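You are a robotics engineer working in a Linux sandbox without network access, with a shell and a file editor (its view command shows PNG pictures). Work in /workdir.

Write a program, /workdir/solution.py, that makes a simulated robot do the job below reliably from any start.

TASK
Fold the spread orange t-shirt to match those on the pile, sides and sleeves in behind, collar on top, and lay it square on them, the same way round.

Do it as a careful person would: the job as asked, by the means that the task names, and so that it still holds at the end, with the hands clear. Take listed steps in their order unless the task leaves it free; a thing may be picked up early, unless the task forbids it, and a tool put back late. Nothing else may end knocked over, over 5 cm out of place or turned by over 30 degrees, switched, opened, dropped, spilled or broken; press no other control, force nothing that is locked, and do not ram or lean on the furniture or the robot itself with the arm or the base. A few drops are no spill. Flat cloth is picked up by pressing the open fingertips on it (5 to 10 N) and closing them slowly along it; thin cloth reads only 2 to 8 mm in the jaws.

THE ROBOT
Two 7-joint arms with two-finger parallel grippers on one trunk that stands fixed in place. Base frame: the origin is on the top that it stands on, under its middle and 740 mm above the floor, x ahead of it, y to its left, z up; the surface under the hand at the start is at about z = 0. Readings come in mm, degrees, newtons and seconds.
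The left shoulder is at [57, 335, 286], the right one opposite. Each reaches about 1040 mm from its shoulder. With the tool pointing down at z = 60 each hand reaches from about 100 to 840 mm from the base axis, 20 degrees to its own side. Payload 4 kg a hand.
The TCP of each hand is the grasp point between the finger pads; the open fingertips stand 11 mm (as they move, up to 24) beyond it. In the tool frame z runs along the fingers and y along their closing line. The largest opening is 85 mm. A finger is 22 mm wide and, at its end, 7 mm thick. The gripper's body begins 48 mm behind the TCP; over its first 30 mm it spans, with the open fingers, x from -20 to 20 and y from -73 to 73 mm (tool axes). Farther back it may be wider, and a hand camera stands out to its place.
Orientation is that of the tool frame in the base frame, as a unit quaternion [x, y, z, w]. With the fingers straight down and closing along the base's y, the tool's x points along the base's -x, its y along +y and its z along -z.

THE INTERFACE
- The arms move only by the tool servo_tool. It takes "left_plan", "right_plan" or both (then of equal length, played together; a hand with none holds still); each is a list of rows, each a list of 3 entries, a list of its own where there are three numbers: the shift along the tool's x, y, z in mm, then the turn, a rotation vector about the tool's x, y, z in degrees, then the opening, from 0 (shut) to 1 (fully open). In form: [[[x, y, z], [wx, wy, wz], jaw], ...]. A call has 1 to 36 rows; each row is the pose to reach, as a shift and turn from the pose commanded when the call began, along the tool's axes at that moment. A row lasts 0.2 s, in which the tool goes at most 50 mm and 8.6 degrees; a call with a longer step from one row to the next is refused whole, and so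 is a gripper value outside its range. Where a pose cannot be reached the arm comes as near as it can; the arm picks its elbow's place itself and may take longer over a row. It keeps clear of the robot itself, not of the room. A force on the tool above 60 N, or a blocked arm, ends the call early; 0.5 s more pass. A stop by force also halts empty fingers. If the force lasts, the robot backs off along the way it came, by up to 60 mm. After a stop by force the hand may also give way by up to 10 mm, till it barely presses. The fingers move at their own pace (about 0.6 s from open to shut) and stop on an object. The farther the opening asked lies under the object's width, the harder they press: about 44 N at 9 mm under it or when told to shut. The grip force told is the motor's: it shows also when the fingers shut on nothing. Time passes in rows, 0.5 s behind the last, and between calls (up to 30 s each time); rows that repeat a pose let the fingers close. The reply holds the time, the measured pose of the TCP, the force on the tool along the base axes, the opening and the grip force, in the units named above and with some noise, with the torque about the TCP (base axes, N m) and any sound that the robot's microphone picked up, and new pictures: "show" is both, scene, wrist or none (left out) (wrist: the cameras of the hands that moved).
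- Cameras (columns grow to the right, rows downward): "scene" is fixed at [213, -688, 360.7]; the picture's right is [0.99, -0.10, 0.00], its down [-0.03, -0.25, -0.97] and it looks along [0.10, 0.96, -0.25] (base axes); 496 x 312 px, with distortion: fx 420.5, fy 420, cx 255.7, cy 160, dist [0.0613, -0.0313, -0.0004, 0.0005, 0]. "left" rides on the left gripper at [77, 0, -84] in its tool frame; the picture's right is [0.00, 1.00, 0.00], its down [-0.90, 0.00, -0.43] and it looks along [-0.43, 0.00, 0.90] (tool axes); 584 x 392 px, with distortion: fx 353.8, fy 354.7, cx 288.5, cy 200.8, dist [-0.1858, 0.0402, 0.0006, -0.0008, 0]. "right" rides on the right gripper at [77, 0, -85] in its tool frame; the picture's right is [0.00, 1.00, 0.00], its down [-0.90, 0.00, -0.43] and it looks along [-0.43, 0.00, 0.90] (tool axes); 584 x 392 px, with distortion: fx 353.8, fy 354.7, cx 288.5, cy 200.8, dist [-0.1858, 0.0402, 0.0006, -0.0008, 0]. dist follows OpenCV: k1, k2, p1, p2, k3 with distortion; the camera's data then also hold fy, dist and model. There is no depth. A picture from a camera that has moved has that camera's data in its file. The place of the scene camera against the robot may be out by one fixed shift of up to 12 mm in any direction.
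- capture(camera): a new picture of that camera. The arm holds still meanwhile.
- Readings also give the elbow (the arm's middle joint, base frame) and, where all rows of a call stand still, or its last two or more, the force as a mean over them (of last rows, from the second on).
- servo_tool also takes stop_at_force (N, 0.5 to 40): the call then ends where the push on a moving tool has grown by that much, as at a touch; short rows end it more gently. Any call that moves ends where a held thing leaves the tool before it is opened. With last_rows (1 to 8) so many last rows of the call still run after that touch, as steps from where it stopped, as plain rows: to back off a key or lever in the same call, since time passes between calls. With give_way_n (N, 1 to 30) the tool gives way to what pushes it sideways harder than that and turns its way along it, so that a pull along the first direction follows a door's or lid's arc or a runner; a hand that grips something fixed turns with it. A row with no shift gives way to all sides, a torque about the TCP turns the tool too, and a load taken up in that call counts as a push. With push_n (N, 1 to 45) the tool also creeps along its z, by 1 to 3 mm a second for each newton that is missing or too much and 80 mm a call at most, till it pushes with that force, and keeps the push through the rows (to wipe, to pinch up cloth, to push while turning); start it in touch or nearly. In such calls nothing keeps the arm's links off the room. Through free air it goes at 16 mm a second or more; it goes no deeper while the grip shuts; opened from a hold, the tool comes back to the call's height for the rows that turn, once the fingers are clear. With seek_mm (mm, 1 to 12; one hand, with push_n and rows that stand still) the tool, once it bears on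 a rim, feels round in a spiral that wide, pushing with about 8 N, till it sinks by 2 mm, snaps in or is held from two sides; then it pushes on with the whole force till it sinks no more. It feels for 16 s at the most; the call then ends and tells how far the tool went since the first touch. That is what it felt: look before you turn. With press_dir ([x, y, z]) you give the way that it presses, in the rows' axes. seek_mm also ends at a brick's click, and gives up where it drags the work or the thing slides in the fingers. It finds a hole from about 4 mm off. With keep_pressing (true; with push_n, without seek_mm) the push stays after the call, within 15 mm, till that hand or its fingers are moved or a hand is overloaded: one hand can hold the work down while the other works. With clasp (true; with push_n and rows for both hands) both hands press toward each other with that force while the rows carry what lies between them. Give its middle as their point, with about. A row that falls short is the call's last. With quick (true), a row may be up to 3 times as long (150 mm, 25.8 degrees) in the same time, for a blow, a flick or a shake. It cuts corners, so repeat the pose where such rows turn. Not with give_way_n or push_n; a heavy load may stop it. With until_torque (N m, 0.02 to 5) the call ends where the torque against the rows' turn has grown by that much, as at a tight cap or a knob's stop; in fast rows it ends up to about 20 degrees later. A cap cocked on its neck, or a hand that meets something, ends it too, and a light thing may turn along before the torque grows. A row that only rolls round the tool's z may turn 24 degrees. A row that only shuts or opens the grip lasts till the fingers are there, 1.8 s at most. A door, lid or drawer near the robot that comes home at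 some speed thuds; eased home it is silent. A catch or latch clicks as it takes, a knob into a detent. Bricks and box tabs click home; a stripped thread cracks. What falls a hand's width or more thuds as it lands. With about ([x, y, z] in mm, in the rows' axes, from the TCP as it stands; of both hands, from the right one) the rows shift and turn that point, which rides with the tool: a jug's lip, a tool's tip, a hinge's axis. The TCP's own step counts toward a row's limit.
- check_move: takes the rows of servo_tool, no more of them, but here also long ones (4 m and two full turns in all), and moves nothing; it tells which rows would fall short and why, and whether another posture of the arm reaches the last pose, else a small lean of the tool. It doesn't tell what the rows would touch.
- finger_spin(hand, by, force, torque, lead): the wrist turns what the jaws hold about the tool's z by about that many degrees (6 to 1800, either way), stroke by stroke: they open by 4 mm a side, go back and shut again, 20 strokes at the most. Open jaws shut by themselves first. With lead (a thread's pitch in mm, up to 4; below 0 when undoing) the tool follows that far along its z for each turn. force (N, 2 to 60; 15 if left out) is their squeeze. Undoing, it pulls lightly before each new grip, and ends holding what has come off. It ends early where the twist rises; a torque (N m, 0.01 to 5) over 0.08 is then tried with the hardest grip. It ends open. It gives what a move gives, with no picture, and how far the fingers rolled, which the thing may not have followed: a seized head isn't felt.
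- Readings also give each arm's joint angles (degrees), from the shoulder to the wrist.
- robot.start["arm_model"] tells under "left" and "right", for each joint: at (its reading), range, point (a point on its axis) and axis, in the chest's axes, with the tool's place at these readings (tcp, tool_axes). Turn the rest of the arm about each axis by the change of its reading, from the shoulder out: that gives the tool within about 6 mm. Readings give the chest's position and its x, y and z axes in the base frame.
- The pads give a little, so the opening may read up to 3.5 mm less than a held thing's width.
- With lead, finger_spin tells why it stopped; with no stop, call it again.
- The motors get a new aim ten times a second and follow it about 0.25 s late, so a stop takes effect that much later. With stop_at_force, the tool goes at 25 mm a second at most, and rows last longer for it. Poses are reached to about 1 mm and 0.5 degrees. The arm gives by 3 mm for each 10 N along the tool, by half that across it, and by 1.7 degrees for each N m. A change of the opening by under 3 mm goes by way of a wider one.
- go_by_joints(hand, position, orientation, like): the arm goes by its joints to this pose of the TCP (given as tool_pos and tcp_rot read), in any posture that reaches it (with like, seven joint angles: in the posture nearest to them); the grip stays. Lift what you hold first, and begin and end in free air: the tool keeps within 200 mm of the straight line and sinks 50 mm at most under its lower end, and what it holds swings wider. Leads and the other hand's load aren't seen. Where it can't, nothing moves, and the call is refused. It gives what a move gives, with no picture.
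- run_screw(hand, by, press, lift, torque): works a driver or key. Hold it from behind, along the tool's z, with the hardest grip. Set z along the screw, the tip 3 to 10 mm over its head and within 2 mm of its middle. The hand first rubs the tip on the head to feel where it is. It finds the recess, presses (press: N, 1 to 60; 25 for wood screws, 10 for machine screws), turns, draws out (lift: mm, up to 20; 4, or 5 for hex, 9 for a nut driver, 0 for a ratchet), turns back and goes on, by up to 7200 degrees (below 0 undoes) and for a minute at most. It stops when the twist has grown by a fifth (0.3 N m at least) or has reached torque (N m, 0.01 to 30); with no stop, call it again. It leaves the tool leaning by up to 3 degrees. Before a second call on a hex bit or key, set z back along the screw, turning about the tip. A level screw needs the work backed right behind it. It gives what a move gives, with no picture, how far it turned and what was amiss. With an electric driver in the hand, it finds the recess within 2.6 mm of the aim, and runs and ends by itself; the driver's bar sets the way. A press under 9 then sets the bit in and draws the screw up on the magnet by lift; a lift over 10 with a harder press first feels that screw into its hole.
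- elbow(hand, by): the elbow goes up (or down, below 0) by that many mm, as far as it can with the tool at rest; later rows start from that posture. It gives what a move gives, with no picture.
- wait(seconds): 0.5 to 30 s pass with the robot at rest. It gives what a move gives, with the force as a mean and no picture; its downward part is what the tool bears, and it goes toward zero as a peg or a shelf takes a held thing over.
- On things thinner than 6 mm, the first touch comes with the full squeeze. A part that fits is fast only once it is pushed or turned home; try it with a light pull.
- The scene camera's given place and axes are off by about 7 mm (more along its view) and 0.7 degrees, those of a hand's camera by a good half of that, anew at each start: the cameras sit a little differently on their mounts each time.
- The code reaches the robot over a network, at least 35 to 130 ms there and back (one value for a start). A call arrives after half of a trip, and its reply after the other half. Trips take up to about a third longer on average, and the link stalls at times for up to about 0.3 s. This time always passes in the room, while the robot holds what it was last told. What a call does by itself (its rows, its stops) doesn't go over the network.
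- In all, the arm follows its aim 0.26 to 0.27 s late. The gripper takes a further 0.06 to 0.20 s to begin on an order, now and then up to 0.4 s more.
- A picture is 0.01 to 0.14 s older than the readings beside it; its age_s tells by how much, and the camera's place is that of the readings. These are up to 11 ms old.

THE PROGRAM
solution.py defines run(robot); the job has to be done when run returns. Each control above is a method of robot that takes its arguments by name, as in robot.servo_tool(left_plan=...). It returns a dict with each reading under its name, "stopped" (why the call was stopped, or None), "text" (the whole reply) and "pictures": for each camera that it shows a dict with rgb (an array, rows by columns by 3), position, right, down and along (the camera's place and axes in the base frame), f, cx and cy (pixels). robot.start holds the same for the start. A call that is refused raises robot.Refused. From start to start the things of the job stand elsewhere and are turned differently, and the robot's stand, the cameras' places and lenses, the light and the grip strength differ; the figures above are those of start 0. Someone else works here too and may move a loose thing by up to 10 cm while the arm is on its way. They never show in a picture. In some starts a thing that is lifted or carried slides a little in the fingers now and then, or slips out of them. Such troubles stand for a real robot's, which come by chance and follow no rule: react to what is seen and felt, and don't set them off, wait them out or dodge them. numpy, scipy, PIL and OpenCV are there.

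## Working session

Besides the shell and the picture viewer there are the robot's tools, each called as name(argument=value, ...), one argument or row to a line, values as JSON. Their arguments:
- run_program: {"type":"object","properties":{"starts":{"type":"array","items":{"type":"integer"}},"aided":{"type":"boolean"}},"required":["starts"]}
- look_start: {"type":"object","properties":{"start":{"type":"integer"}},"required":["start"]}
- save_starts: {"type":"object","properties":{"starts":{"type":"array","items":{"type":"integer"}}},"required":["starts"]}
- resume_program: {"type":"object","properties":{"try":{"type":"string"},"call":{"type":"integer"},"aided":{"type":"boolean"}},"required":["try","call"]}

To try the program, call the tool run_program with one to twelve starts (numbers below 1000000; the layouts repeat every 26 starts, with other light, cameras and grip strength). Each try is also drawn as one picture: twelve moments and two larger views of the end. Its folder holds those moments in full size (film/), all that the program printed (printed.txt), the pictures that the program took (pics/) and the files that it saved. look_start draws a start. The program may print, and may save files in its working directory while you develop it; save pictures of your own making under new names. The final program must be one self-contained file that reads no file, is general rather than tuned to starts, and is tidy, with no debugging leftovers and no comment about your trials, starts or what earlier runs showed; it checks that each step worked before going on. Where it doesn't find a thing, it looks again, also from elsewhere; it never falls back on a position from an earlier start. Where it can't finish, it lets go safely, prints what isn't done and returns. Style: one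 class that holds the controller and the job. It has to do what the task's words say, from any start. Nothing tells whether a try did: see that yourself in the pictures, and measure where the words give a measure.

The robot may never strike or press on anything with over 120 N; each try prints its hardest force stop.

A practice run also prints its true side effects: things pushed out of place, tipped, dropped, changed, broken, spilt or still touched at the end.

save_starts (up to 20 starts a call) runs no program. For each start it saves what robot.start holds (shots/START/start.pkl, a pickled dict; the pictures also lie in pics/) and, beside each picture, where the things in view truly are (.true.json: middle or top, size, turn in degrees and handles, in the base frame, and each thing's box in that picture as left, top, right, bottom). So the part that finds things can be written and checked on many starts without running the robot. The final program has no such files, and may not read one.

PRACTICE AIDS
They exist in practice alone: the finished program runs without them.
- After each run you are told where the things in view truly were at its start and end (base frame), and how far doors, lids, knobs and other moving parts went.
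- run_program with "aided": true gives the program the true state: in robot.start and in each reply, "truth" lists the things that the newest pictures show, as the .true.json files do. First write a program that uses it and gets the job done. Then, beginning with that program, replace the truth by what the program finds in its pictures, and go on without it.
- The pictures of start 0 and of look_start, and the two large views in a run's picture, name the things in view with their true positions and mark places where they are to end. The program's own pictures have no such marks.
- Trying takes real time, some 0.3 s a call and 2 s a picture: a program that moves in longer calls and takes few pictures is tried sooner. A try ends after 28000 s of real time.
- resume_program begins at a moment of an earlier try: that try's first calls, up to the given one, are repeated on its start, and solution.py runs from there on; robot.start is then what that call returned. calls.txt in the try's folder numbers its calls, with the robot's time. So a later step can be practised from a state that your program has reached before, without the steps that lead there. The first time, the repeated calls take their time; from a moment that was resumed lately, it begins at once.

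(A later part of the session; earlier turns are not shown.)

```bash
cd /workdir; ls runs | tail -20; cat dev/base.py dev/exp.py dev/e5.py
```

```text
007_start2
007_start3
007_start4
007_start5
007_start6
007_start7
007_start8
007_start9
009_start1
009_start105
009_start131
009_start157
009_start183
009_start209
009_start235
009_start261
009_start27
009_start287
009_start53
009_start79
import time, pickle
import numpy as np
import cv2
from scipy.spatial.transform import Rotation as Rot

HANDS = ("left", "right")
_LOG = open("log.txt", "a")
def print(*a):
    _LOG.write(" ".join(str(x) for x in a) + "\n"); _LOG.flush()
DOWN = np.array([[-1., 0, 0], [0, 1, 0], [0, 0, -1]])


def heading(a):
    return np.array([np.cos(np.radians(a)), np.sin(np.radians(a))])


def pose(p, yaw, lean=(0, 0), jaw=1.):
    """lean: horizontal vector toward which the fingers point, its length the angle from the vertical"""
    return np.r_[p, yaw, lean, jaw].astype(float)


def axes(q):
    return (Rot.from_rotvec([q[5], -q[4], 0], degrees=True) * Rot.from_euler("z", q[3], degrees=True)).as_matrix() @ DOWN


class Base:
    def __init__(self, robot):
        self.robot = robot
        self.r = robot.start
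        self.q = {"left": pose([0, 0, 0], 130), "right": pose([0, 0, 0], -130)}
        for h in HANDS:
            self.q[h][6] = np.clip(self.r[h + "_gripper_width"] / 85., 0, 1)
        self.t0 = time.time()
        self.sync()

    def sync(self):
        for h in HANDS:
            R = Rot.from_quat(self.r[h + "_tcp_rot"]).as_matrix()
            z = R[:, 2]
            s = np.hypot(z[0], z[1])
            lean = z[:2] / max(s, 1e-9) * np.degrees(np.arctan2(s, -z[2]))
            T = Rot.from_rotvec([lean[1], -lean[0], 0], degrees=True).as_matrix().T @ R @ DOWN
            yaw = np.degrees(np.arctan2(T[1, 0], T[0, 0]))
            yaw = self.q[h][3] + (yaw - self.q[h][3] + 180) % 360 - 180
            self.q[h] = pose(self.r[h + "_tool_pos"], yaw, lean, self.q[h][6])

    def log(self, tag="", hands=HANDS):
        r = self.r
        print(f"[{tag}] t={r['t']} real={time.time()-self.t0:.0f} stop={r['stopped']}")
        for h in hands:
            print("   ", h[0], np.round(self.q[h][:6], 1).tolist(), "F", r[h + "_ft_force"], "w", r[h + "_gripper_width"], "gf", r[h + "_finger_force"], np.round(r[h + "_joint angles"]).astype(int).tolist())

    def keep(self, tag):
        for c, p in self.r["pictures"].items():
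            pickle.dump(p, open(f"p_{tag}_{c}.pkl", "wb"))

    def snap(self, cam, tag):
        r = self.robot.capture(camera=cam)
        p = r["pictures"][cam]
        pickle.dump(p, open(f"p_{tag}_{cam}.pkl", "wb"))
        return p

    def at(self, h, **kw):
        q = self.q[h].copy()
        for k, v in kw.items():
            if k == "jaw": q[6] = v
            if k == "dz": q[2] += v
            if k == "z": q[2] = v
            if k == "d": q[:3] += v
        return q

    def move(self, paths, step=40., turn=8., grip=1., show=None, **kw):
        cur = {h: self.q[h].copy() for h in paths}
        base = dict(cur)
        rows = {h: [] for h in paths}
        for i in range(len(next(iter(paths.values())))):
            n = 1
            for h in paths:
                d = paths[h][i] - cur[h]
                n = max(n, np.linalg.norm(d[:3]) / step, np.hypot(d[3], np.linalg.norm(d[4:6])) / turn, abs(d[6]) / grip)
            n = int(np.ceil(n - 1e-6))
            while True:
                seg = {h: np.linspace(cur[h], paths[h][i], n + 1) for h in paths}
                if all(Rot.from_matrix(axes(a).T @ axes(b)).magnitude() < np.radians(8.4) for s in seg.values() for a, b in zip(s, s[1:])):
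                    break
                n += 1
            for h in paths:
                rows[h] += list(seg[h][1:])
                cur[h] = paths[h][i]
        total = len(next(iter(rows.values())))
        i = 0
        while i < total:
            n = min(36, total - i)
            for h in paths:
                for k in range(n):
                    if np.degrees(Rot.from_matrix(axes(base[h]).T @ axes(rows[h][i + k])).magnitude()) > 165:
                        n = k
                        break
            args = {}
            for h in paths:
                p0, R0 = base[h][:3], axes(base[h])
                args[h + "_plan"] = [[(R0.T @ (q[:3] - p0)).tolist(), Rot.from_matrix(R0.T @ axes(q)).as_rotvec(degrees=True).tolist(), float(np.clip(q[6], 0, 1))] for q in rows[h][i:i + n]]
                base[h] = rows[h][i + n - 1]
                self.q[h] = base[h].copy()
            i += n
            if show and i >= total:
                args["show"] = show
            self.r = self.robot.servo_tool(**args, **kw)
            self.sync()
            if self.r["stopped"]:
                break
        return self.r

CAM = np.array([77., 0, -84.5])

def view_pose(target, yaw, elev, dist, jaw=1.):
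    q = pose([0, 0, 0], yaw, heading(yaw) * (64.5 - elev), jaw)
    R = axes(q)
    q[:3] = np.asarray(target, float) - dist * (R @ np.array([-0.431, 0, 0.902])) - R @ CAM
    return q

def up(q, dz):
    q = q.copy(); q[2] += dz
    return q

H0, U0, V0 = np.array([553, 29.5]), np.array([0.972, 0.2347]), np.array([-0.2347, 0.972])
YAW0 = 13.57
def S(u, v, z):
    return np.r_[H0 + u * U0 + v * V0, z]

SHOULDER = {"left": np.array([60., 330, 286]), "right": np.array([60., -330, 286])}
OTHER = {"left": "right", "right": "left"}

def true_frame(robot):
    global H0, U0, V0, YAW0
    t = [t for t in robot.start["truth"] if t["name"] == "orange t-shirt"][0]
    c = np.array(t["corners"])[:, :2]
    hem = c[np.argsort(c[:, 0])[2:]]
    hem = hem[np.argsort(hem[:, 1])]
    V0 = (hem[1] - hem[0]) / np.linalg.norm(hem[1] - hem[0])
    U0 = np.array([V0[1], -V0[0]])
    H0 = hem.mean(0)
    YAW0 = np.degrees(np.arctan2(U0[1], U0[0]))

def tip_pose(tip, yaw, lean=(0, 0), jaw=0.):
    """pose whose lowest fingertip edge is at tip's height, over tip"""
    q = pose(tip, yaw, lean, jaw)
    R = axes(q)
    q[:3] -= 23.5 * R[:, 2]
    q[2] += 11 * abs(R[2, 0])
    return q

def easy_lean(h, tip, along=None, want=(0, 0)):
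    g = np.arange(-50, 51, 2.)
    L = np.stack(np.meshgrid(g, g), -1).reshape(-1, 2) if along is None else g[:, None] * np.asarray(along)
    a = np.radians(np.linalg.norm(L, axis=1)) + 1e-9
    d = np.c_[np.radians(L) * (np.sin(a) / a)[:, None], -np.cos(a)]
    w = np.asarray(tip) - 333 * d
    own = np.linalg.norm(w - SHOULDER[h], axis=1)
    other = np.linalg.norm((w - SHOULDER[OTHER[h]])[:, :2], axis=1)
    cost = np.linalg.norm(L - want, axis=1) + np.maximum(0, 290 - own) + np.maximum(0, own - 700) + np.maximum(0, 210 - other)
    return L[np.argmin(cost)]


CENTRES = [(328,-25),(328,-4),(304,-64),(297,-73),(296,-57),(269,43),(307,58),(278,56),(286,-64),(284,35),(269,36),(307,-64),(285,-53)]
def layout(robot):
    t = [t for t in robot.start["truth"] if t["name"] == "orange t-shirt"][0]
    return int(np.argmin(np.linalg.norm(np.array(CENTRES) - t["centre"][:2], axis=1)))

def home(b):
    for h, s in (("left", 1), ("right", -1)):
        if b.r[h + "_joint angles"][6] < 0:
            q = pose([450, s * 300, 300], s * 30)
            b.r = b.robot.go_by_joints(hand=h, position=q[:3].tolist(), orientation=Rot.from_matrix(axes(q)).as_quat().tolist(), like=[-20, 22, -40, 88, 15, 78, 125])
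            b.sync()
            b.log("home", [h])


def check(b, want, tag):
    bad = False
    for h, q in want.items():
        e = np.linalg.norm(b.q[h][:3] - q[:3]); a = np.linalg.norm(b.q[h][3:6] - q[3:6])
        if e > 8 or a > 4:
            print("OFF", tag, h, round(e), round(a), np.round(q).tolist(), b.r[h + "_joint angles"], b.r["stopped"])
            bad = True
    if bad:
        print([l for l in b.r["text"].split("\n") if not l.startswith(("left_", "right_", "chest"))])
    return bad

def go(b, paths, tag="", **kw):
    b.move(paths, **kw)
    for _ in range(2):
        if not check(b, {h: p[-1] for h, p in paths.items()}, tag):
            break
        b.move({h: p[-1:] for h, p in paths.items()}, **kw)

def pinch(b, grips, force=7, tag="p", grip=0.06, clear=8):
    """grips: hand -> (open pose at touch, shut pose)"""
    go(b, {h: [up(g[0], clear)] for h, g in grips.items()}, tag + " near")
    b.move({h: [b.q[h].copy()] * (3 + clear // 3) for h, g in grips.items()}, push_n=force)
    b.log(tag + " press", grips)
    paths = {}
    for h, g in grips.items():
        q = b.q[h].copy(); q[:3] += g[1][:3] - g[0][:3]; q[3:6] = g[1][3:6]; q[6] = 0.13
        paths[h] = [q]
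    b.move(paths, grip=grip, push_n=force)
    b.log(tag + " closing", grips)
    b.move({h: [b.at(h, jaw=0)] for h in grips})
    b.log(tag + " shut", grips)

def overview(b, tag):
    b.move({h: [b.at(h, z=max(150, b.q[h][2]))] for h in HANDS})
    go(b, {"left": [pose([480, 170, 360], 180)], "right": [pose([480, -170, 360], -180)]}, tag, show="both", step=48)
    b.keep(tag)

def let_go(b, hands=HANDS, jaw=0.25):
    after = {}
    for h in hands:
        e = b.at(h, jaw=jaw)
        e2 = e.copy(); e2[:3] -= 30 * axes(e)[:, 2]
        after[h] = [e, e2, up(e2, 60)]
    b.move(after, step=25, grip=0.12)

def side_fold(b, s, vf=94., tag="L", jaw=0.42, cuff_at=40., z_end=16., pn=1.4):
    hem_h, slv_h = ("left", "right") if s > 0 else ("right", "left")
    w = 85 * jaw
    n = np.array([0.484, 0.875])
    cuff = np.array([-345., 254.]) + cuff_at * np.array([0.875, -0.484])
    paths, grips = {}, {}
    for h, edge, nrm, end_lean, give in ((hem_h, np.array([-16., 166]), np.array([0, 1.]), 28, -2), (slv_h, cuff, n, 15, 10)):
        a = np.degrees(np.arctan2(nrm[0], nrm[1]))
        base_yaw = YAW0 + (180 if h == "left" else -180)
        mid = edge - nrm * (w / 2 - 4)
        held = edge - nrm * (w - 4 - 1.5)
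        yaw0, yaw1 = base_yaw - s * a, base_yaw + s * a
        lean = easy_lean(h, S(mid[0], s * mid[1], 2), heading(yaw0))
        grips[h] = (tip_pose(S(mid[0], s * mid[1], 1), yaw0, lean, jaw), tip_pose(S(*((held + 4 * nrm) * [1, s]), 1), yaw0, lean, 0))
        r = held[1] - vf
        vt = vf - r + give
        back = -nrm[0] * U0 + s * nrm[1] * V0
        path = []
        for t in np.linspace(0, 1, 13)[1:]:
            c = np.cos(np.pi * t)
            v = held[1] + (vt - held[1]) * (1 - c) / 2
            z = max(2 + (z_end - 2) * t, 0.97 * r * (1 - abs(c) ** pn) ** (1 / pn))
            tip = S(held[0], s * v, z)
            path.append(tip_pose(tip, yaw0 + (yaw1 - yaw0) * t, easy_lean(h, tip, want=lean * (1 - t) + end_lean * t * back), 0))
        paths[h] = path
    go(b, {h: [up(g[0], 120), up(g[0], 40)] for h, g in grips.items()}, tag + " above")
    pinch(b, grips, tag=tag)
    go(b, paths, tag + " end", step=30)
    b.log(tag + " end")
    let_go(b, jaw=0.2)

def ang(d):
    return np.degrees(np.arctan2(d[1], d[0]))

def grip_at(h, edge, normal, yaw, jaw=0.6, outside=4., tilt=0., pitch=(0, 0), z=1.):
    """edge: point on the cloth's edge; normal: outward unit vector"""
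    w = 85 * jaw
    lean = -tilt * normal + np.asarray(pitch)
    mid = edge - normal * (w / 2 - outside)
    held = edge - normal * (w - outside - 5.5)
    return (tip_pose(np.r_[mid, z], yaw, lean, jaw), tip_pose(np.r_[held, z], yaw, lean, 0)), held

def lift_path(h, held, d, L, yaw, yaw1, lean=(0, 0), extra=25., n=7, z0=0.):
    path = []
    for t in np.linspace(0, 1, n + 1)[1:]:
        c = 1 - t
        tip = np.r_[held + d * L * t, z0 + 4 + (L + extra * t) * (1 - c ** 1.3) ** (1 / 1.3)]
        path.append(tip_pose(tip, yaw + (yaw1 - yaw) * t, easy_lean(h, tip, want=np.asarray(lean) * (1 - t)), 0))
    return path

def lay_path(h, end, e, L, yaw, yaw1, z_end=20., z0=0., end_lean=25., n=8, drag=20., lean=(0, 0)):
    path = []
    for t in np.linspace(0, 1, n + 1):
        tip = np.r_[end - e * (L + drag) * (1 - t), z0 + z_end + (L + 5 - z_end) * (1 - t ** 1.3) ** (1 / 1.3)]
        path.append(tip_pose(tip, yaw + (yaw1 - yaw) * t, easy_lean(h, tip, want=np.asarray(lean) - e * end_lean * t), 0))
    return path

def S2(u, v):
    return S(u, v, 0)[:2]

SIDE = {"left": 1, "right": -1}

def hem_fold(b, diag, drag=110.):
    global H0
    grips, helds, yaws, leans = {}, {}, {}, {}
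    for h, s in SIDE.items():
        if diag:
            nrm = (U0 + s * V0) / np.sqrt(2)
            yaws[h] = (YAW0 + s * 135, YAW0 + s * 225)
            leans[h] = heading(yaws[h][0]) * -14
            grips[h], helds[h] = grip_at(h, S2(-2, s * 92), nrm, yaws[h][0], 0.55, 0, pitch=leans[h])
        else:
            yaws[h] = (YAW0 + s * 90, YAW0 + s * 90)
            leans[h] = -s * V0 * 22
            grips[h], helds[h] = grip_at(h, S2(0, s * 70), U0, yaws[h][0], 0.45, 4, pitch=leans[h])
    go(b, {h: [up(g[0], 120), up(g[0], 40)] for h, g in grips.items()}, "H above")
    pinch(b, grips, tag="H")
    paths = {}
    for h, s in SIDE.items():
        uh, vh = (helds[h] - H0) @ U0, (helds[h] - H0) @ V0
        r = uh + 222
        path = [tip_pose(S(uh + drag * t, vh, 4 + 20 * t), yaws[h][0], leans[h], 0) for t in (0.33, 0.66, 1)]
        for t in np.linspace(0, 1, 15)[1:]:
            c = np.cos(np.pi * t)
            z = max(24, 0.9 * r * (1 - abs(c) ** 1.4) ** (1 / 1.4))
            tip = S(drag + uh - (2 * r - 12) * (1 - c) / 2, vh, z)
            want = leans[h] * (1 - t) + t * (U0 * 20 if diag else leans[h])
            path.append(tip_pose(tip, yaws[h][0] + (yaws[h][1] - yaws[h][0]) * t, easy_lean(h, tip, want=want), 0))
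        paths[h] = path
    go(b, {h: p[:10] for h, p in paths.items()}, "H mid", step=40, show="scene")
    b.keep("Hmid")
    go(b, {h: p[10:] for h, p in paths.items()}, "H end", step=40)
    b.log("H end")
    let_go(b)
    H0 = H0 + drag * U0

KEYS = [-739.6, -135.4, 142.5, -266.1, 73.8, -132.2, 24.1, 124.0, -286.6, 212.8, 615.7, -151.7]

def spin(b, poses, centre, by, force):
    go(b, {h: [up(q, 120), up(q, 28)] for h, q in poses.items()}, "spin above")
    b.move({h: [b.q[h].copy()] * 9 for h in poses}, push_n=force)
    b.log("spin press")
    for part in range(2):
        paths = {}
        for h in poses:
            q0, paths[h] = b.q[h].copy(), []
            for a in np.linspace(0, by / 2, int(abs(by) / 14) + 1)[1:]:
                M = np.array([heading(a), heading(a + 90)]).T
                q = q0.copy(); q[:2] = centre + M @ (q0[:2] - centre); q[3] += a; q[4:6] = M @ q0[4:6]
                paths[h].append(q)
        b.move(paths, push_n=force, show="scene")
        b.keep(f"spin{part}"); b.log("spin")

def carry(b, grips, helds, d, L, yaws, ends, e, tag, z0=0., clear=20, force=8, lean={}):
    go(b, {h: [up(g[0], 120), up(g[0], 45)] for h, g in grips.items()}, tag + " above")
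    pinch(b, grips, tag=tag, clear=clear, force=force)
    b.r = b.robot.servo_tool(**{h + "_plan": [[[0, 0, 0], [0, 0, 0], 0]] for h in grips}, show="both"); b.keep(tag + "grip")
    go(b, {h: lift_path(h, helds[h], d, L, yaws[h][0], yaws[h][1], grips[h][0][4:6], extra=25 + z0) for h in grips}, tag + " lift", step=30, show="both")
    b.keep(tag + "hang"); b.log("hang")
    lays = {h: lay_path(h, ends[h], e, L, yaws[h][2], yaws[h][3], z0=z0) for h in grips}
    go(b, {h: [up(p[0], 20)] for h, p in lays.items()}, tag + " over", step=25, show="scene")
    b.keep(tag + "over")
    go(b, lays, tag + " lay", step=30, show="both")
    b.keep(tag + "laid"); b.log("laid")
    let_go(b, list(grips), 0.4)

def shoulder_grips(jaw, outside, tilt=0.):
    grips, helds = {}, {}
    for h, s in SIDE.items():
        nrm = (-U0 + s * V0) / np.sqrt(2)
        grips[h], helds[h] = grip_at(h, S2(-426, s * 91), nrm, YAW0 + s * 225, jaw, outside, tilt)
    return grips, helds

def run(robot):
    global H0
    b = Base(robot)
    k = int(np.argmin(np.abs(np.array(KEYS) - robot.start["pictures"]["scene"]["position"][1])))
    print("variant", k)
    true_frame(robot)
    home(b)
    go(b, {"left": [pose([480, 170, 360], 180)], "right": [pose([480, -170, 360], -180)]}, "top0", show="wrist", step=48)
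    b.keep("top0")
    go(b, {"right": [pose([250, -50, 200], -180)], "left": [pose([540, 170, 200], 180)]})
    side_fold(b, 1, tag="L")
    overview(b, "top1")
    go(b, {"left": [pose([250, 50, 200], 180)], "right": [pose([540, -170, 200], -180)]})
    side_fold(b, -1, tag="R", z_end=20)
    overview(b, "top2")
    if k in (2, 3):
        grips, helds = shoulder_grips(0.55, 0)
        go(b, {h: [up(g[0], 120), up(g[0], 45)] for h, g in grips.items()}, "S above")
        pinch(b, grips, tag="S", clear=11)
        if k == 3:
            paths = {}
            for h, s in SIDE.items():
                uh, vh = (helds[h] - H0) @ U0, (helds[h] - H0) @ V0
                r = -215 - uh
                paths[h] = []
                for t in np.linspace(0, 1, 15)[1:]:
                    c = np.cos(np.pi * t)
                    tip = S(uh + (2 * r - 12) * (1 - c) / 2, vh, max(24 * t, 0.95 * r * (1 - abs(c) ** 1.4) ** (1 / 1.4)))
                    paths[h].append(tip_pose(tip, YAW0 + s * (225 - 90 * t), easy_lean(h, tip, want=t * (-25 * U0 - s * 14 * V0)), 0))
            go(b, {h: p[:7] for h, p in paths.items()}, "mid", show="both"); b.keep("Smid")
            go(b, {h: p[7:] for h, p in paths.items()}, "end")
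            let_go(b)
        else:
            L = 400
            go(b, {h: lift_path(h, helds[h], U0 * 0.7, L, s * 225, s * 225, n=10) for h, s in SIDE.items()}, "lift", show="both"); b.keep("Shang")
            c = (b.q["left"][:2] + b.q["right"][:2]) / 2
            paths = {}
            for h, s in SIDE.items():
                paths[h] = []
                for t in np.linspace(0, 1, 9)[1:]:
                    paths[h].append(pose(np.r_[c + t * (np.array([400, -40]) - c) + s * 60 * heading(90 - 90 * t), 440], s * 225 - (135 * t if s > 0 else 45 * t), heading(90 - 90 * t) * -s * 15 * t, 0))
            go(b, paths, "turn", step=20, show="scene"); b.keep("Sturn")
            paths = {}
            for h, s in SIDE.items():
                paths[h] = [tip_pose([400 + s * 60, y, z], b.q[h][3], (-s * 15, 0), 0) for y, z in ((-20, 390), (60, 320), (130, 250), (170, 195), (150, 185), (90, 150), (30, 90), (-10, 25))]
            go(b, {h: p[:4] for h, p in paths.items()}, "drape", step=25, show="scene"); b.keep("Sdrape")
            go(b, {h: p[4:] for h, p in paths.items()}, "drape", step=25)
            let_go(b)
            b.move({"left": [b.at("left", d=[60, 100, 50])], "right": [b.at("right", d=[-30, -100, 50])]})
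        overview(b, "top4")
        return
    if k == 10:
        c = S2(-225, 0)
        spin(b, {"left": pose(S(-50, 0, 12), 180), "right": pose(S(-390, 0, 12), -180)}, c, 80, 4)
        overview(b, "top4")
        return
    hem_fold(b, k % 2)
    overview(b, "top3")
    c = S2(-330, 0)
    if k in (0, 9):
        spin(b, {"left": pose(np.r_[c, 12], 45)}, c, 180, 4 if k == 0 else 10)
    if k == 1:
        spin(b, {"left": pose(np.r_[c + 60 * U0, 12], 0, -24 * U0), "right": pose(np.r_[c - 60 * U0, 12], -180, 24 * U0)}, c, 170, 4)
        b.move({h: [b.at(h, dz=100)] for h in HANDS})
        b.move({"left": [b.at("left", d=[0, 150, 0])], "right": [b.at("right", d=[0, -150, 0])]})
    if k in (4, 11):
        grips, helds = {}, {}
        for h, u, yaw, p in (("right", -395, 0, 0), ("left", -255, 180, -12)):
            grips[h], helds[h] = grip_at(h, S2(u, 93), V0, yaw, 0.6 if k == 4 else 0.75, 4 if k == 4 else -8, 7 if k == 4 else 0, pitch=p * U0)
        go(b, {"left": [pose([520, 100, 200], 180)], "right": [pose([280, -120, 200], 0)]})
        carry(b, grips, helds, -V0, 150, {"left": [180] * 4, "right": [0] * 4}, {h: helds[h] - 60 * V0 for h in HANDS}, -V0, "P")
        b.move({"left": [b.at("left", d=[60, 150, 50])], "right": [b.at("right", d=[0, -100, 50])]})
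    if k == 5:
        grips, helds = {}, {}
        for h, s in SIDE.items():
            nrm = (U0 + s * V0) / np.sqrt(2)
            grips[h], helds[h] = grip_at(h, S2(-224, s * 92), nrm, s * 135, 0.65, 0, 6, pitch=heading(s * 135) * -14)
        carry(b, grips, helds, -U0, 190, {h: [s * 135, s * 180, s * 180, s * 225] for h, s in SIDE.items()}, {h: helds[h] - 130 * U0 for h in HANDS}, -U0, "F")
    if k == 6:
        g, held = grip_at("left", S2(-222, 0), U0, 90, 0.6, 4, 7)
        carry(b, {"left": g}, {"left": held}, -U0, 185, {"left": [90, 90, 270, 270]}, {"left": held + 40 * V0}, U0, "O")
    if k in (7, 8):
        grips, helds = shoulder_grips(0.7 if k == 7 else 0.85, 2 if k == 7 else -10, 6 if k == 7 else 0)
        carry(b, grips, helds, U0, 175, {h: [s * 225, s * 180, s * 180, s * 180] for h, s in SIDE.items()}, {h: helds[h] + 250 * U0 for h in HANDS}, U0, "C")
    overview(b, "top4")
    print("real", time.time() - b.t0)
```

```bash
cd /workdir; cat dev/vis.py tmp/grid.py tmp/orth.py dev/fake.py; for s in 1 27 53; do echo == $s; cat runs/009_start$s/log.txt | cut -c1-200; done
```

```text
import numpy as np, cv2, pickle
def project(pic, P):
    d = np.asarray(P, float) - pic["position"]
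    z = d @ pic["along"]
    zz = np.maximum(z, 1e-3)
    x, y = d @ pic["right"] / zz, d @ pic["down"] / zz
    k1, k2, p1, p2, k3 = pic.get("dist", np.zeros(5))
    r2 = x * x + y * y
    g = 1 + r2 * (k1 + r2 * (k2 + r2 * k3))
    u = pic["f"] * (x * g + 2 * p1 * x * y + p2 * (r2 + 2 * x * x)) + pic["cx"]
    v = pic.get("fy", pic["f"]) * (y * g + p1 * (r2 + 2 * y * y) + 2 * p2 * x * y) + pic["cy"]
    h, w = pic["rgb"].shape[:2]
    ok = (z > 20) & (r2 < 1.8) & (u >= 0) & (u <= w - 1) & (v >= 0) & (v <= h - 1)
    return u, v, ok
def ortho(pic, z=3, x0=0, x1=660, y0=-420, y1=700, res=1., grid=True):
    xs = np.arange(x0, x1, res); ys = np.arange(y0, y1, res)
    X, Y = np.meshgrid(xs, ys, indexing="ij")
    u, v, ok = project(pic, np.dstack([X, Y, np.full_like(X, z)]))
    im = cv2.remap(pic["rgb"], u.astype(np.float32), v.astype(np.float32), cv2.INTER_LINEAR)
    im[~ok] = 0
    if grid:
        for x in range(int(np.ceil(x0/50))*50, int(x1), 50):
            for y in range(int(np.ceil(y0/50))*50, int(y1), 50):
                cv2.circle(im, (int((y-y0)/res), int((x-x0)/res)), 1, (0,255,255), -1)
                if x%100==0 and y%100==0: cv2.putText(im, f"{x},{y}", (int((y-y0)/res)+2, int((x-x0)/res)-2), 0, 0.3, (0,255,255))
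    return im
def load(f): return pickle.load(open(f, "rb"))
def save(f, im): cv2.imwrite(f, im[..., ::-1])
import sys, pickle, numpy as np
from PIL import Image, ImageDraw
# usage: grid.py out cols scale files...
out=sys.argv[1]; cols=int(sys.argv[2]); sc=float(sys.argv[3]); fs=sys.argv[4:]
ims=[]
for f in fs:
    im=Image.fromarray(pickle.load(open(f,'rb'))['rgb']) if f.endswith('pkl') else Image.open(f).convert('RGB')
    im=im.resize((int(im.width*sc),int(im.height*sc)),Image.LANCZOS)
    ImageDraw.Draw(im).text((3,3),f.split('/')[-1],fill=(0,255,0)); ims.append(im)
w=max(i.width for i in ims); h=max(i.height for i in ims)
G=Image.new('RGB',(w*cols,h*((len(ims)+cols-1)//cols)))
for k,i in enumerate(ims): G.paste(i,(w*(k%cols),h*(k//cols)))
G.save(out)
import sys; sys.path.insert(0,'dev')
from vis import *
import os
# usage: orth.py out cols z x0 x1 y0 y1 res files
out=sys.argv[1]; cols=int(sys.argv[2]); z,x0,x1,y0,y1,res=map(float,sys.argv[3:9]); ims=[]
for f in sys.argv[9:]:
    if not os.path.exists(f): continue
    im=ortho(load(f),z,x0,x1,y0,y1,res,grid=False)
    for x in range(int(np.ceil(x0/100))*100,int(x1),100):
        for y in range(int(np.ceil(y0/100))*100,int(y1),100): cv2.circle(im,(int((y-y0)/res),int((x-x0)/res)),1,(0,255,255),-1)
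    cv2.putText(im,f.replace('runs/','').replace('.pkl',''),(3,12),0,0.42,(0,255,0)); ims.append(im)
while len(ims)%cols: ims.append(np.zeros_like(ims[0]))
save(out,np.vstack([np.hstack(ims[i:i+cols]) for i in range(0,len(ims),cols)]))
"""kinematics-free stand-in, only to catch programming errors"""
import sys, pickle, numpy as np, json, os, copy
from scipy.spatial.transform import Rotation as Rot
class Fake:
    class Refused(Exception): pass
    def __init__(s, n):
        s.start = pickle.load(open(f'/workdir/shots/{n}/start.pkl', 'rb'))
        s.start['truth'] = [t for c in ('scene','left','right') for t in json.load(open(f'/workdir/shots/{n}/pics/000_{c}.true.json'))['things']]
        s.r = dict(s.start); s.rows = 0
    def servo_tool(s, show=None, **kw):
        s.r = dict(s.r); s.r['pictures'] = {}
        ls = {len(kw[k]) for k in kw if k.endswith('_plan')}; assert len(ls) == 1 and 1 <= max(ls) <= 36, ls
        s.r['t'] = round(s.r['t'] + 0.2 * max(ls) + 0.6, 1)
        for h in ('left', 'right'):
            if h + '_plan' in kw:
                p0 = np.zeros(3); r0 = Rot.identity()
                for p, w, j in kw[h + '_plan']:
                    r = Rot.from_rotvec(w, degrees=True)
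                    assert np.linalg.norm(p - p0) <= 50 and np.degrees((r0.inv() * r).magnitude()) <= 8.6 and 0 <= j <= 1
                    p0, r0 = np.array(p), r
                R = Rot.from_quat(s.r[h + '_tcp_rot'])
                s.r[h + '_tool_pos'] = (s.r[h + '_tool_pos'] + R.apply(p0)).tolist(); s.r[h + '_tcp_rot'] = (R * r0).as_quat().tolist()
                s.r[h + '_gripper_width'] = max(3., 85 * j)
        return s.r
    def capture(s, camera): return s.start
    def go_by_joints(s, hand, position, orientation, like=None):
        s.r = dict(s.r); s.r[hand + '_tool_pos'] = position; s.r[hand + '_tcp_rot'] = orientation
        return s.r
if __name__ == '__main__':
    os.makedirs('/tmp/fake', exist_ok=True); os.chdir('/tmp/fake')
    for n in sys.argv[1:]:
        g = {}; exec(compile(open('/workdir/solution.py').read(), 'solution.py', 'exec'), g)
        f = Fake(int(n)); g['run'](f); print(n, f.r['t'], end='; ')
== 1
variant 0
[L press] t=13.2 real=47 stop=None
    l [543.8, 147.0, 24.8, 180.2, 0.6, -0.3] F [-0.3, -0.4, 6.8] w 36.2 gf 0.2 [15, 48, -9, 92, 10, 41, -29]
    r [241.7, 219.3, 25.1, -208.9, 0.1, 0.3] F [-0.7, -1.6, 7.3] w 36.3 gf 0.7 [64, 54, -14, 77, 15, 50, -111]
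[L closing] t=14.8 real=89 stop=None
    l [544.4, 135.7, 26.3, 180.3, 0.0, -0.1] F [0.6, 1.3, 6.9] w 9.7 gf 0.8 [16, 48, -9, 90, 10, 42, -30]
    r [236.3, 210.9, 26.7, -208.9, 0.0, 0.6] F [0.4, 1.2, 6.0] w 10.4 gf 1.4 [64, 53, -14, 79, 15, 49, -111]
[L shut] t=20.4 real=295 stop=None
    l [544.5, 134.0, 26.1, 180.3, -0.2, -0.0] F [-0.3, -0.8, 6.9] w 4.0 gf 24.8 [17, 48, -9, 90, 10, 43, -30]
    r [235.7, 210.4, 26.6, -209.0, 0.3, 0.2] F [1.3, 0.9, 7.4] w 4.4 gf 8.4 [64, 53, -14, 79, 15, 49, -112]
[L end] t=24.7 real=476 stop=None
    l [542.0, 36.3, 32.5, 180.1, -0.3, 28.2] F [-0.8, 0.6, 0.7] w 4.0 gf 25.1 [44, 65, 4, 55, 17, 80, -48]
    r [238.2, -22.0, 35.5, -150.6, -8.5, 13.7] F [-0.1, -0.1, 0.0] w 4.1 gf 6.3 [20, 40, -36, 129, 31, 14, -48]
[R press] t=42.5 real=642 stop=None
    r [544.6, -155.4, 24.9, -179.8, 0.1, 0.7] F [-2.2, -1.0, 7.4] w 35.5 gf 1.0 [-2, 54, -37, 91, 40, 48, -50]
    l [242.7, -226.6, 24.7, 209.3, 0.1, 0.1] F [0.5, 0.5, 7.2] w 36.7 gf 1.5 [70, 54, -4, 74, 4, 51, -104]
[R closing] t=44.2 real=672 stop=None
    r [545.1, -144.6, 26.3, -180.1, 0.2, -0.5] F [-0.2, -1.8, 7.6] w 10.1 gf 0.0 [0, 54, -36, 90, 39, 50, -52]
    l [237.7, -217.9, 26.5, 209.0, 0.4, -0.2] F [1.7, -1.0, 6.6] w 9.4 gf 0.1 [70, 53, -3, 78, 4, 49, -104]
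[R shut] t=49.8 real=845 stop=None
    r [544.6, -143.0, 26.3, -180.0, 0.3, -0.3] F [-0.5, 0.2, 7.6] w 3.7 gf 8.4 [1, 54, -36, 90, 39, 49, -52]
    l [236.8, -216.5, 26.2, 209.0, 0.4, -0.2] F [-0.4, 1.0, 6.3] w 3.9 gf 24.7 [70, 53, -3, 78, 4, 49, -104]
[R end] t=54.0 real=993 stop=None
    l [238.4, 10.6, 39.3, 151.0, -8.0, -13.8] F [-0.3, -0.6, 0.1] w 3.5 gf 25.0 [26, 38, -30, 128, 14, 13, -34]
    r [542.7, -43.2, 35.9, -179.9, -0.5, -28.1] F [-0.7, -0.7, -0.3] w 3.2 gf 7.3 [32, 67, -24, 55, 41, 86, -59]
[H press] t=65.9 real=1109 stop=None
    l [545.7, 72.2, 27.0, 90.0, 0.0, -22.0] F [-1.5, 1.5, 6.2] w 38.8 gf 1.2 [-11, 61, -49, 93, 36, 36, 45]
    r [545.2, -78.3, 28.0, -89.6, -0.3, 21.9] F [-1.0, -1.2, 6.6] w 39.1 gf 1.3 [-14, 63, -54, 93, 42, 39, 42]
[H closing] t=67.8 real=1160 stop=None
    l [533.6, 71.4, 28.6, 90.3, 0.6, -22.1] F [2.0, -0.8, 7.0] w 11.2 gf 1.4 [-11, 59, -49, 96, 36, 34, 44]
    r [532.7, -77.6, 29.8, -90.1, 0.5, 22.2] F [1.5, 0.8, 7.1] w 11.2 gf 2.2 [-14, 61, -53, 96, 43, 36, 39]
[H shut] t=69.4 real=1210 stop=None
    l [532.9, 70.8, 28.8, 90.4, 0.2, -22.0] F [-1.2, -0.9, 7.7] w 3.9 gf 24.6 [-11, 59, -49, 96, 36, 34, 43]
    r [531.3, -77.0, 29.6, -90.1, 0.5, 22.2] F [-0.7, 0.6, 7.4] w 7.5 gf 16.7 [-14, 61, -53, 97, 43, 36, 39]
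[H end] t=75.7 real=1394 stop=None
    l [266.9, 72.0, 50.3, 90.5, -4.0, -16.1] F [0.8, -1.3, -1.0] w 3.7 gf 25.5 [11, 35, -35, 135, 29, 8, 22]
    r [269.0, -82.2, 49.8, -89.9, -6.1, 18.0] F [0.4, 1.2, -0.8] w 6.8 gf 15.8 [1, 39, -42, 135, 39, 10, 16]
[spin press] t=89.0 real=1515 stop=None
    l [336.5, -4.2, 27.1, 44.8, -0.1, -0.0] F [-0.5, 0.8, 0.8] w 85.4 gf 0.1 [18, 54, -52, 108, 57, 49, 35]
    r [481.0, -169.3, 361.2, -179.5, -0.3, 0.1] F [-0.9, 0.0, -0.1] w 84.5 gf 0.0 [-7, 25, -45, 72, 17, 90, -35]
[spin] t=92.2 real=1590 stop=None
    l [339.7, -6.7, 19.6, 134.7, 0.3, 0.0] F [-0.1, -0.4, 2.4] w 85.4 gf 0.2 [31, 46, -28, 108, 36, 36, -37]
    r [481.0, -169.3, 361.1, -179.5, -0.3, 0.1] F [-1.1, -0.2, 0.4] w 84.5 gf 0.0 [-7, 25, -45, 72, 17, 90, -35]
[spin] t=95.4 real=1660 stop=None
    l [342.7, -4.6, 18.6, 225.0, 0.2, 0.3] F [-1.0, -0.9, 4.1] w 85.4 gf 0.6 [47, 42, -4, 108, 6, 30, -100]
    r [481.0, -169.3, 361.2, -179.5, -0.3, -0.0] F [0.2, 0.1, 0.5] w 84.5 gf 0.0 [-7, 25, -45, 72, 17, 90, -35]
real 1685.0156626701355
== 27
variant 1
[L press] t=13.6 real=45 stop=None
    l [543.7, 147.1, 24.7, 180.1, 0.2, -0.5] F [-1.3, 0.1, 6.7] w 35.9 gf 0.9 [16, 48, -7, 92, 7, 41, -26]
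    r [243.6, 221.9, 24.9, -209.2, 0.2, -0.1] F [-0.2, 0.3, 7.4] w 36.4 gf 1.5 [64, 55, -15, 76, 16, 51, -112]
[L closing] t=15.3 real=96 stop=None
    l [544.3, 135.6, 26.5, 180.2, 0.3, 0.3] F [-0.7, 2.1, 8.7] w 10.0 gf 0.2 [18, 48, -6, 90, 7, 42, -28]
    r [238.0, 212.0, 26.3, -208.7, 0.1, 0.3] F [0.8, 1.7, 6.6] w 9.6 gf 0.5 [64, 54, -15, 79, 16, 50, -112]
[L shut] t=16.7 real=138 stop=None
    l [544.1, 133.7, 26.1, 180.2, 0.3, -0.1] F [0.8, -0.4, 7.7] w 3.9 gf 25.8 [18, 48, -6, 90, 7, 42, -28]
    r [237.7, 211.1, 26.1, -208.7, -0.2, 0.4] F [-0.2, -1.4, 6.6] w 3.4 gf 25.8 [64, 54, -15, 79, 16, 49, -111]
[L end] t=20.9 real=254 stop=None
    l [541.6, 37.9, 31.1, 180.2, -0.5, 28.4] F [0.0, -0.1, 0.2] w 3.9 gf 25.7 [44, 65, 6, 55, 15, 80, -47]
    r [238.7, -21.7, 36.8, -151.0, -8.0, 14.0] F [0.3, 0.2, 0.0] w 3.4 gf 25.6 [20, 40, -36, 129, 31, 13, -50]
[R press] t=38.6 real=447 stop=None
    r [545.5, -155.1, 24.7, -179.8, 0.3, 0.3] F [-1.3, -0.8, 7.7] w 35.9 gf 0.9 [-2, 54, -37, 91, 40, 48, -51]
    l [244.0, -227.5, 24.8, 209.2, -0.3, 0.1] F [-0.4, 0.9, 7.5] w 36.0 gf 1.8 [70, 55, -2, 74, 2, 52, -102]
[R closing] t=40.1 real=473 stop=None
    r [546.1, -144.0, 26.3, -179.8, 0.0, -0.1] F [-0.4, -1.1, 6.7] w 8.7 gf 0.2 [0, 54, -37, 90, 40, 50, -52]
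    l [238.6, -217.9, 26.4, 209.2, 0.1, -0.2] F [0.5, -0.9, 5.5] w 9.7 gf 1.5 [71, 53, -2, 77, 2, 50, -102]
[R shut] t=41.9 real=508 stop=None
    r [546.2, -143.0, 26.3, -179.8, 0.3, -0.3] F [-1.1, 0.1, 7.4] w 2.8 gf 25.4 [0, 54, -37, 90, 40, 50, -52]
    l [238.4, -217.5, 26.3, 209.0, 0.2, -0.3] F [-0.4, 1.2, 5.8] w 3.3 gf 25.9 [71, 53, -2, 78, 2, 49, -102]
[R end] t=46.1 real=603 stop=None
    l [236.8, 13.2, 39.1, 151.2, -8.2, -13.9] F [0.0, 0.0, 0.2] w 3.3 gf 26.1 [26, 38, -30, 128, 12, 13, -32]
    r [542.6, -45.1, 36.6, -179.9, -0.3, -27.8] F [0.3, -0.1, 0.0] w 2.8 gf 25.7 [32, 66, -25, 56, 41, 86, -59]
[H press] t=60.9 real=787 stop=None
    l [539.1, 72.3, 26.6, 135.1, 9.9, -10.1] F [-1.3, 1.1, 6.8] w 47.5 gf 0.6 [8, 48, -27, 100, 37, 26, -12]
    r [539.2, -81.4, 26.4, -134.9, 9.6, 10.1] F [-1.4, -0.7, 6.3] w 47.5 gf 0.6 [3, 50, -34, 101, 46, 28, -18]
[H closing] t=62.9 real=841 stop=None
    l [527.9, 59.1, 29.2, 135.3, 10.4, -9.7] F [0.2, 1.5, 8.2] w 10.5 gf 0.0 [11, 47, -26, 102, 38, 24, -16]
    r [528.1, -69.6, 29.5, -135.0, 10.2, 9.8] F [0.9, -0.6, 8.0] w 10.4 gf 0.6 [6, 49, -32, 102, 46, 27, -22]
[H shut] t=68.5 real=986 stop=None
    l [527.1, 58.1, 29.2, 135.2, 10.1, -10.0] F [-0.1, -0.4, 6.5] w 4.3 gf 7.8 [11, 47, -26, 101, 37, 25, -15]
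    r [527.0, -67.9, 29.5, -134.8, 10.0, 9.8] F [-1.3, -0.1, 7.4] w 3.9 gf 25.8 [6, 49, -32, 102, 46, 27, -21]
[H end] t=74.7 real=1157 stop=None
    l [259.8, 58.9, 50.7, 225.2, 20.0, 0.1] F [-0.3, 0.6, 0.6] w 4.3 gf 7.7 [93, 33, 29, 137, 26, 7, -140]
    r [259.5, -66.9, 49.5, -224.8, 20.3, -1.9] F [0.4, 0.1, -0.4] w 3.4 gf 25.4 [89, 32, 24, 136, 44, 11, -157]
[spin press] t=89.3 real=1320 stop=None
    l [394.6, -2.8, 26.5, 0.1, -24.1, 0.1] F [1.2, 0.0, 0.6] w 84.6 gf 0.3 [10, 68, -55, 78, 34, 72, 116]
    r [282.4, -4.4, 32.6, -180.1, 23.7, 0.2] F [-0.5, 0.1, 1.3] w 85.2 gf 0.4 [64, 39, -13, 127, 77, 31, -147]
[spin] t=92.3 real=1432 stop=None
    l [341.3, 50.4, 22.5, 85.6, -1.8, -24.4] F [0.9, 0.2, 3.9] w 85.2 gf 0.5 [3, 45, -33, 128, 14, 2, 54]
    r [336.3, -60.7, 27.3, -94.9, 2.0, 23.4] F [-0.7, 0.6, 2.7] w 85.2 gf 0.2 [6, 42, -30, 133, 177, 4, -119]
[spin] t=95.3 real=1552 stop=None
    l [286.8, 5.2, 21.8, 170.2, 24.4, -3.8] F [-0.2, 1.1, 3.6] w 85.3 gf 1.3 [68, 39, -5, 131, -86, -25, 26]
    r [396.7, -12.3, 25.9, -9.7, -23.0, 3.8] F [0.1, -0.1, 4.2] w 86.2 gf 0.7 [24, 54, -17, 85, 177, -59, -43]
real 1595.8905656337738
== 53
variant 2
[L press] t=13.4 real=43 stop=None
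    l [545.5, 150.0, 24.9, 180.2, 0.2, -0.3] F [-0.5, 0.5, 6.7] w 35.9 gf 0.6 [18, 48, -4, 91, 4, 41, -23]
    r [242.0, 217.4, 25.2, -208.8, -0.0, 0.4] F [-0.2, -0.4, 6.6] w 35.7 gf 0.3 [61, 55, -20, 77, 21, 51, -115]
[L closing] t=15.0 real=75 stop=None
    l [546.7, 138.8, 26.5, 180.2, 0.2, 0.1] F [-0.6, 1.9, 6.8] w 8.7 gf 0.1 [20, 48, -3, 90, 4, 42, -25]
    r [236.7, 208.7, 26.9, -209.1, 0.2, 0.3] F [1.6, 1.1, 6.6] w 10.0 gf 1.1 [61, 54, -20, 79, 21, 50, -116]
[L shut] t=16.6 real=125 stop=None
    l [546.2, 137.2, 26.4, 180.2, 0.2, 0.3] F [0.5, 0.1, 6.3] w 4.3 gf 13.5 [20, 48, -3, 90, 4, 42, -25]
    r [236.4, 208.3, 26.7, -209.2, 0.4, 0.1] F [0.6, 0.7, 8.2] w 4.0 gf 23.3 [61, 54, -20, 79, 21, 50, -116]
[L end] t=20.8 real=301 stop=None
    l [540.8, 36.3, 33.0, 180.2, -0.3, 28.0] F [0.2, 0.4, 0.2] w 3.9 gf 13.6 [46, 65, 10, 56, 12, 79, -45]
    r [236.8, -22.7, 36.8, -150.5, -8.4, 13.5] F [-1.0, 0.6, 0.6] w 4.0 gf 22.9 [18, 41, -39, 129, 38, 15, -56]
[R press] t=38.6 real=486 stop=None
    r [544.0, -155.6, 25.1, -179.5, 0.6, 0.3] F [-0.5, 0.4, 5.6] w 35.7 gf 0.4 [-4, 56, -42, 92, 46, 51, -55]
    l [242.6, -225.4, 25.2, 209.1, -0.1, -0.3] F [-0.5, 0.5, 7.5] w 33.7 gf 1.5 [72, 54, 0, 75, 0, 51, -101]
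[R closing] t=40.2 real=516 stop=None
    r [544.5, -143.8, 26.3, -179.7, 0.0, -0.2] F [-0.6, -0.8, 8.3] w 8.7 gf 0.0 [-2, 56, -42, 90, 45, 52, -55]
    l [238.0, -217.3, 26.3, 209.1, -0.2, -0.2] F [0.3, -0.6, 7.1] w 9.5 gf 0.6 [72, 53, 0, 77, 0, 50, -101]
[R shut] t=41.6 real=544 stop=None
    r [544.7, -143.3, 26.1, -179.9, 0.0, -0.2] F [-0.1, 0.2, 7.5] w 3.2 gf 15.0 [-2, 56, -42, 90, 44, 52, -55]
    l [237.3, -215.7, 26.1, 209.1, -0.1, -0.3] F [0.6, 0.0, 6.2] w 3.3 gf 22.6 [72, 53, 0, 78, 0, 49, -101]
[R end] t=45.8 real=631 stop=None
    l [235.8, 13.3, 39.8, 151.6, -7.6, -13.7] F [0.9, -0.6, -0.6] w 3.3 gf 22.6 [27, 37, -28, 128, 10, 12, -31]
    r [542.7, -42.8, 36.7, -179.5, -0.2, -27.9] F [-0.1, -0.7, -0.6] w 3.2 gf 14.6 [30, 68, -31, 56, 46, 88, -61]
[S press] t=61.8 real=814 stop=None
    l [148.3, 70.2, 24.8, 224.8, 0.4, -0.3] F [0.5, -0.8, 6.1] w 47.3 gf 1.1 [67, 32, -6, 139, 19, 10, -135]
    r [152.3, -77.3, 25.1, -224.5, 0.2, 0.3] F [0.1, 0.0, 4.5] w 47.3 gf 0.8 [63, 32, -9, 140, 31, 10, -146]
[S closing] t=63.8 real=881 stop=None
    l [159.8, 57.7, 27.6, 225.2, -0.3, 0.1] F [-2.2, 1.2, 9.0] w 9.7 gf 0.4 [63, 32, -8, 135, 18, 14, -133]
    r [164.2, -65.2, 27.7, -225.0, 0.2, -0.1] F [-1.7, -1.0, 8.9] w 9.1 gf 0.3 [59, 32, -12, 136, 29, 14, -143]
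[S shut] t=65.2 real=936 stop=None
    l [160.7, 56.8, 27.7, 225.2, -0.1, -0.0] F [0.6, -0.8, 8.6] w 4.1 gf 14.2 [63, 32, -8, 135, 18, 13, -133]
    r [165.5, -64.2, 27.6, -224.8, 0.2, -0.1] F [1.0, 1.1, 9.0] w 3.8 gf 23.0 [59, 32, -12, 136, 29, 14, -143]
OFF turn left 40 40 [460.0, -40.0, 440.0, 90.0, -15.0, -0.0, 0.0] [27.3, 38.8, -23.5, 28.6, 4.8, 117.3, 6.2] None
OFF turn right 24 13 [340.0, -40.0, 440.0, -270.0, 15.0, 0.0, 0.0] [25.2, 6.2, -24.1, 76.6, 7.6, 87.4, -127.2] None
['t: 73.8', 'left hand out of reach, approached as far as the arm can: row 18 (row 18: joint 6 at its end (1 is at the shoulder); short by 6.0 mm and 6.0 degrees)', "left joints allow a turn about the
OFF turn left 39 38 [460.0, -40.0, 440.0, 90.0, -15.0, -0.0, 0.0] [28.6, 39.0, -19.9, 27.9, 2.7, 117.9, 9.4] None
OFF turn right 20 11 [340.0, -40.0, 440.0, -270.0, 15.0, 0.0, 0.0] [26.4, 6.3, -24.5, 76.7, 8.9, 87.5, -130.8] None
['t: 74.6', 'left hand out of reach, approached as far as the arm can: row 1 (row 1: joint 6 at its end (1 is at the shoulder); short by 5.0 mm and 4.0 degrees)', "left joints allow a turn about the t
OFF drape left 280 8 [466.0, 170.0, 219.0, 125.0, -15.0, 0.0, 0.0] [29.4, 38.8, -17.6, 28.6, 1.0, 117.3, 12.1] None
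OFF drape right 294 2 [334.0, 170.0, 218.0, -262.0, 15.0, 0.0, 0.0] [30.9, 6.7, -26.3, 79.7, 13.7, 85.4, -139.3] None
['t: 76.2', 'left hand out of reach, approached as far as the arm can: row 1 (row 1: joint 6 at its end (1 is at the shoulder); short by 12.0 mm and 4.0 degrees)', "left joints allow a turn about the 
```

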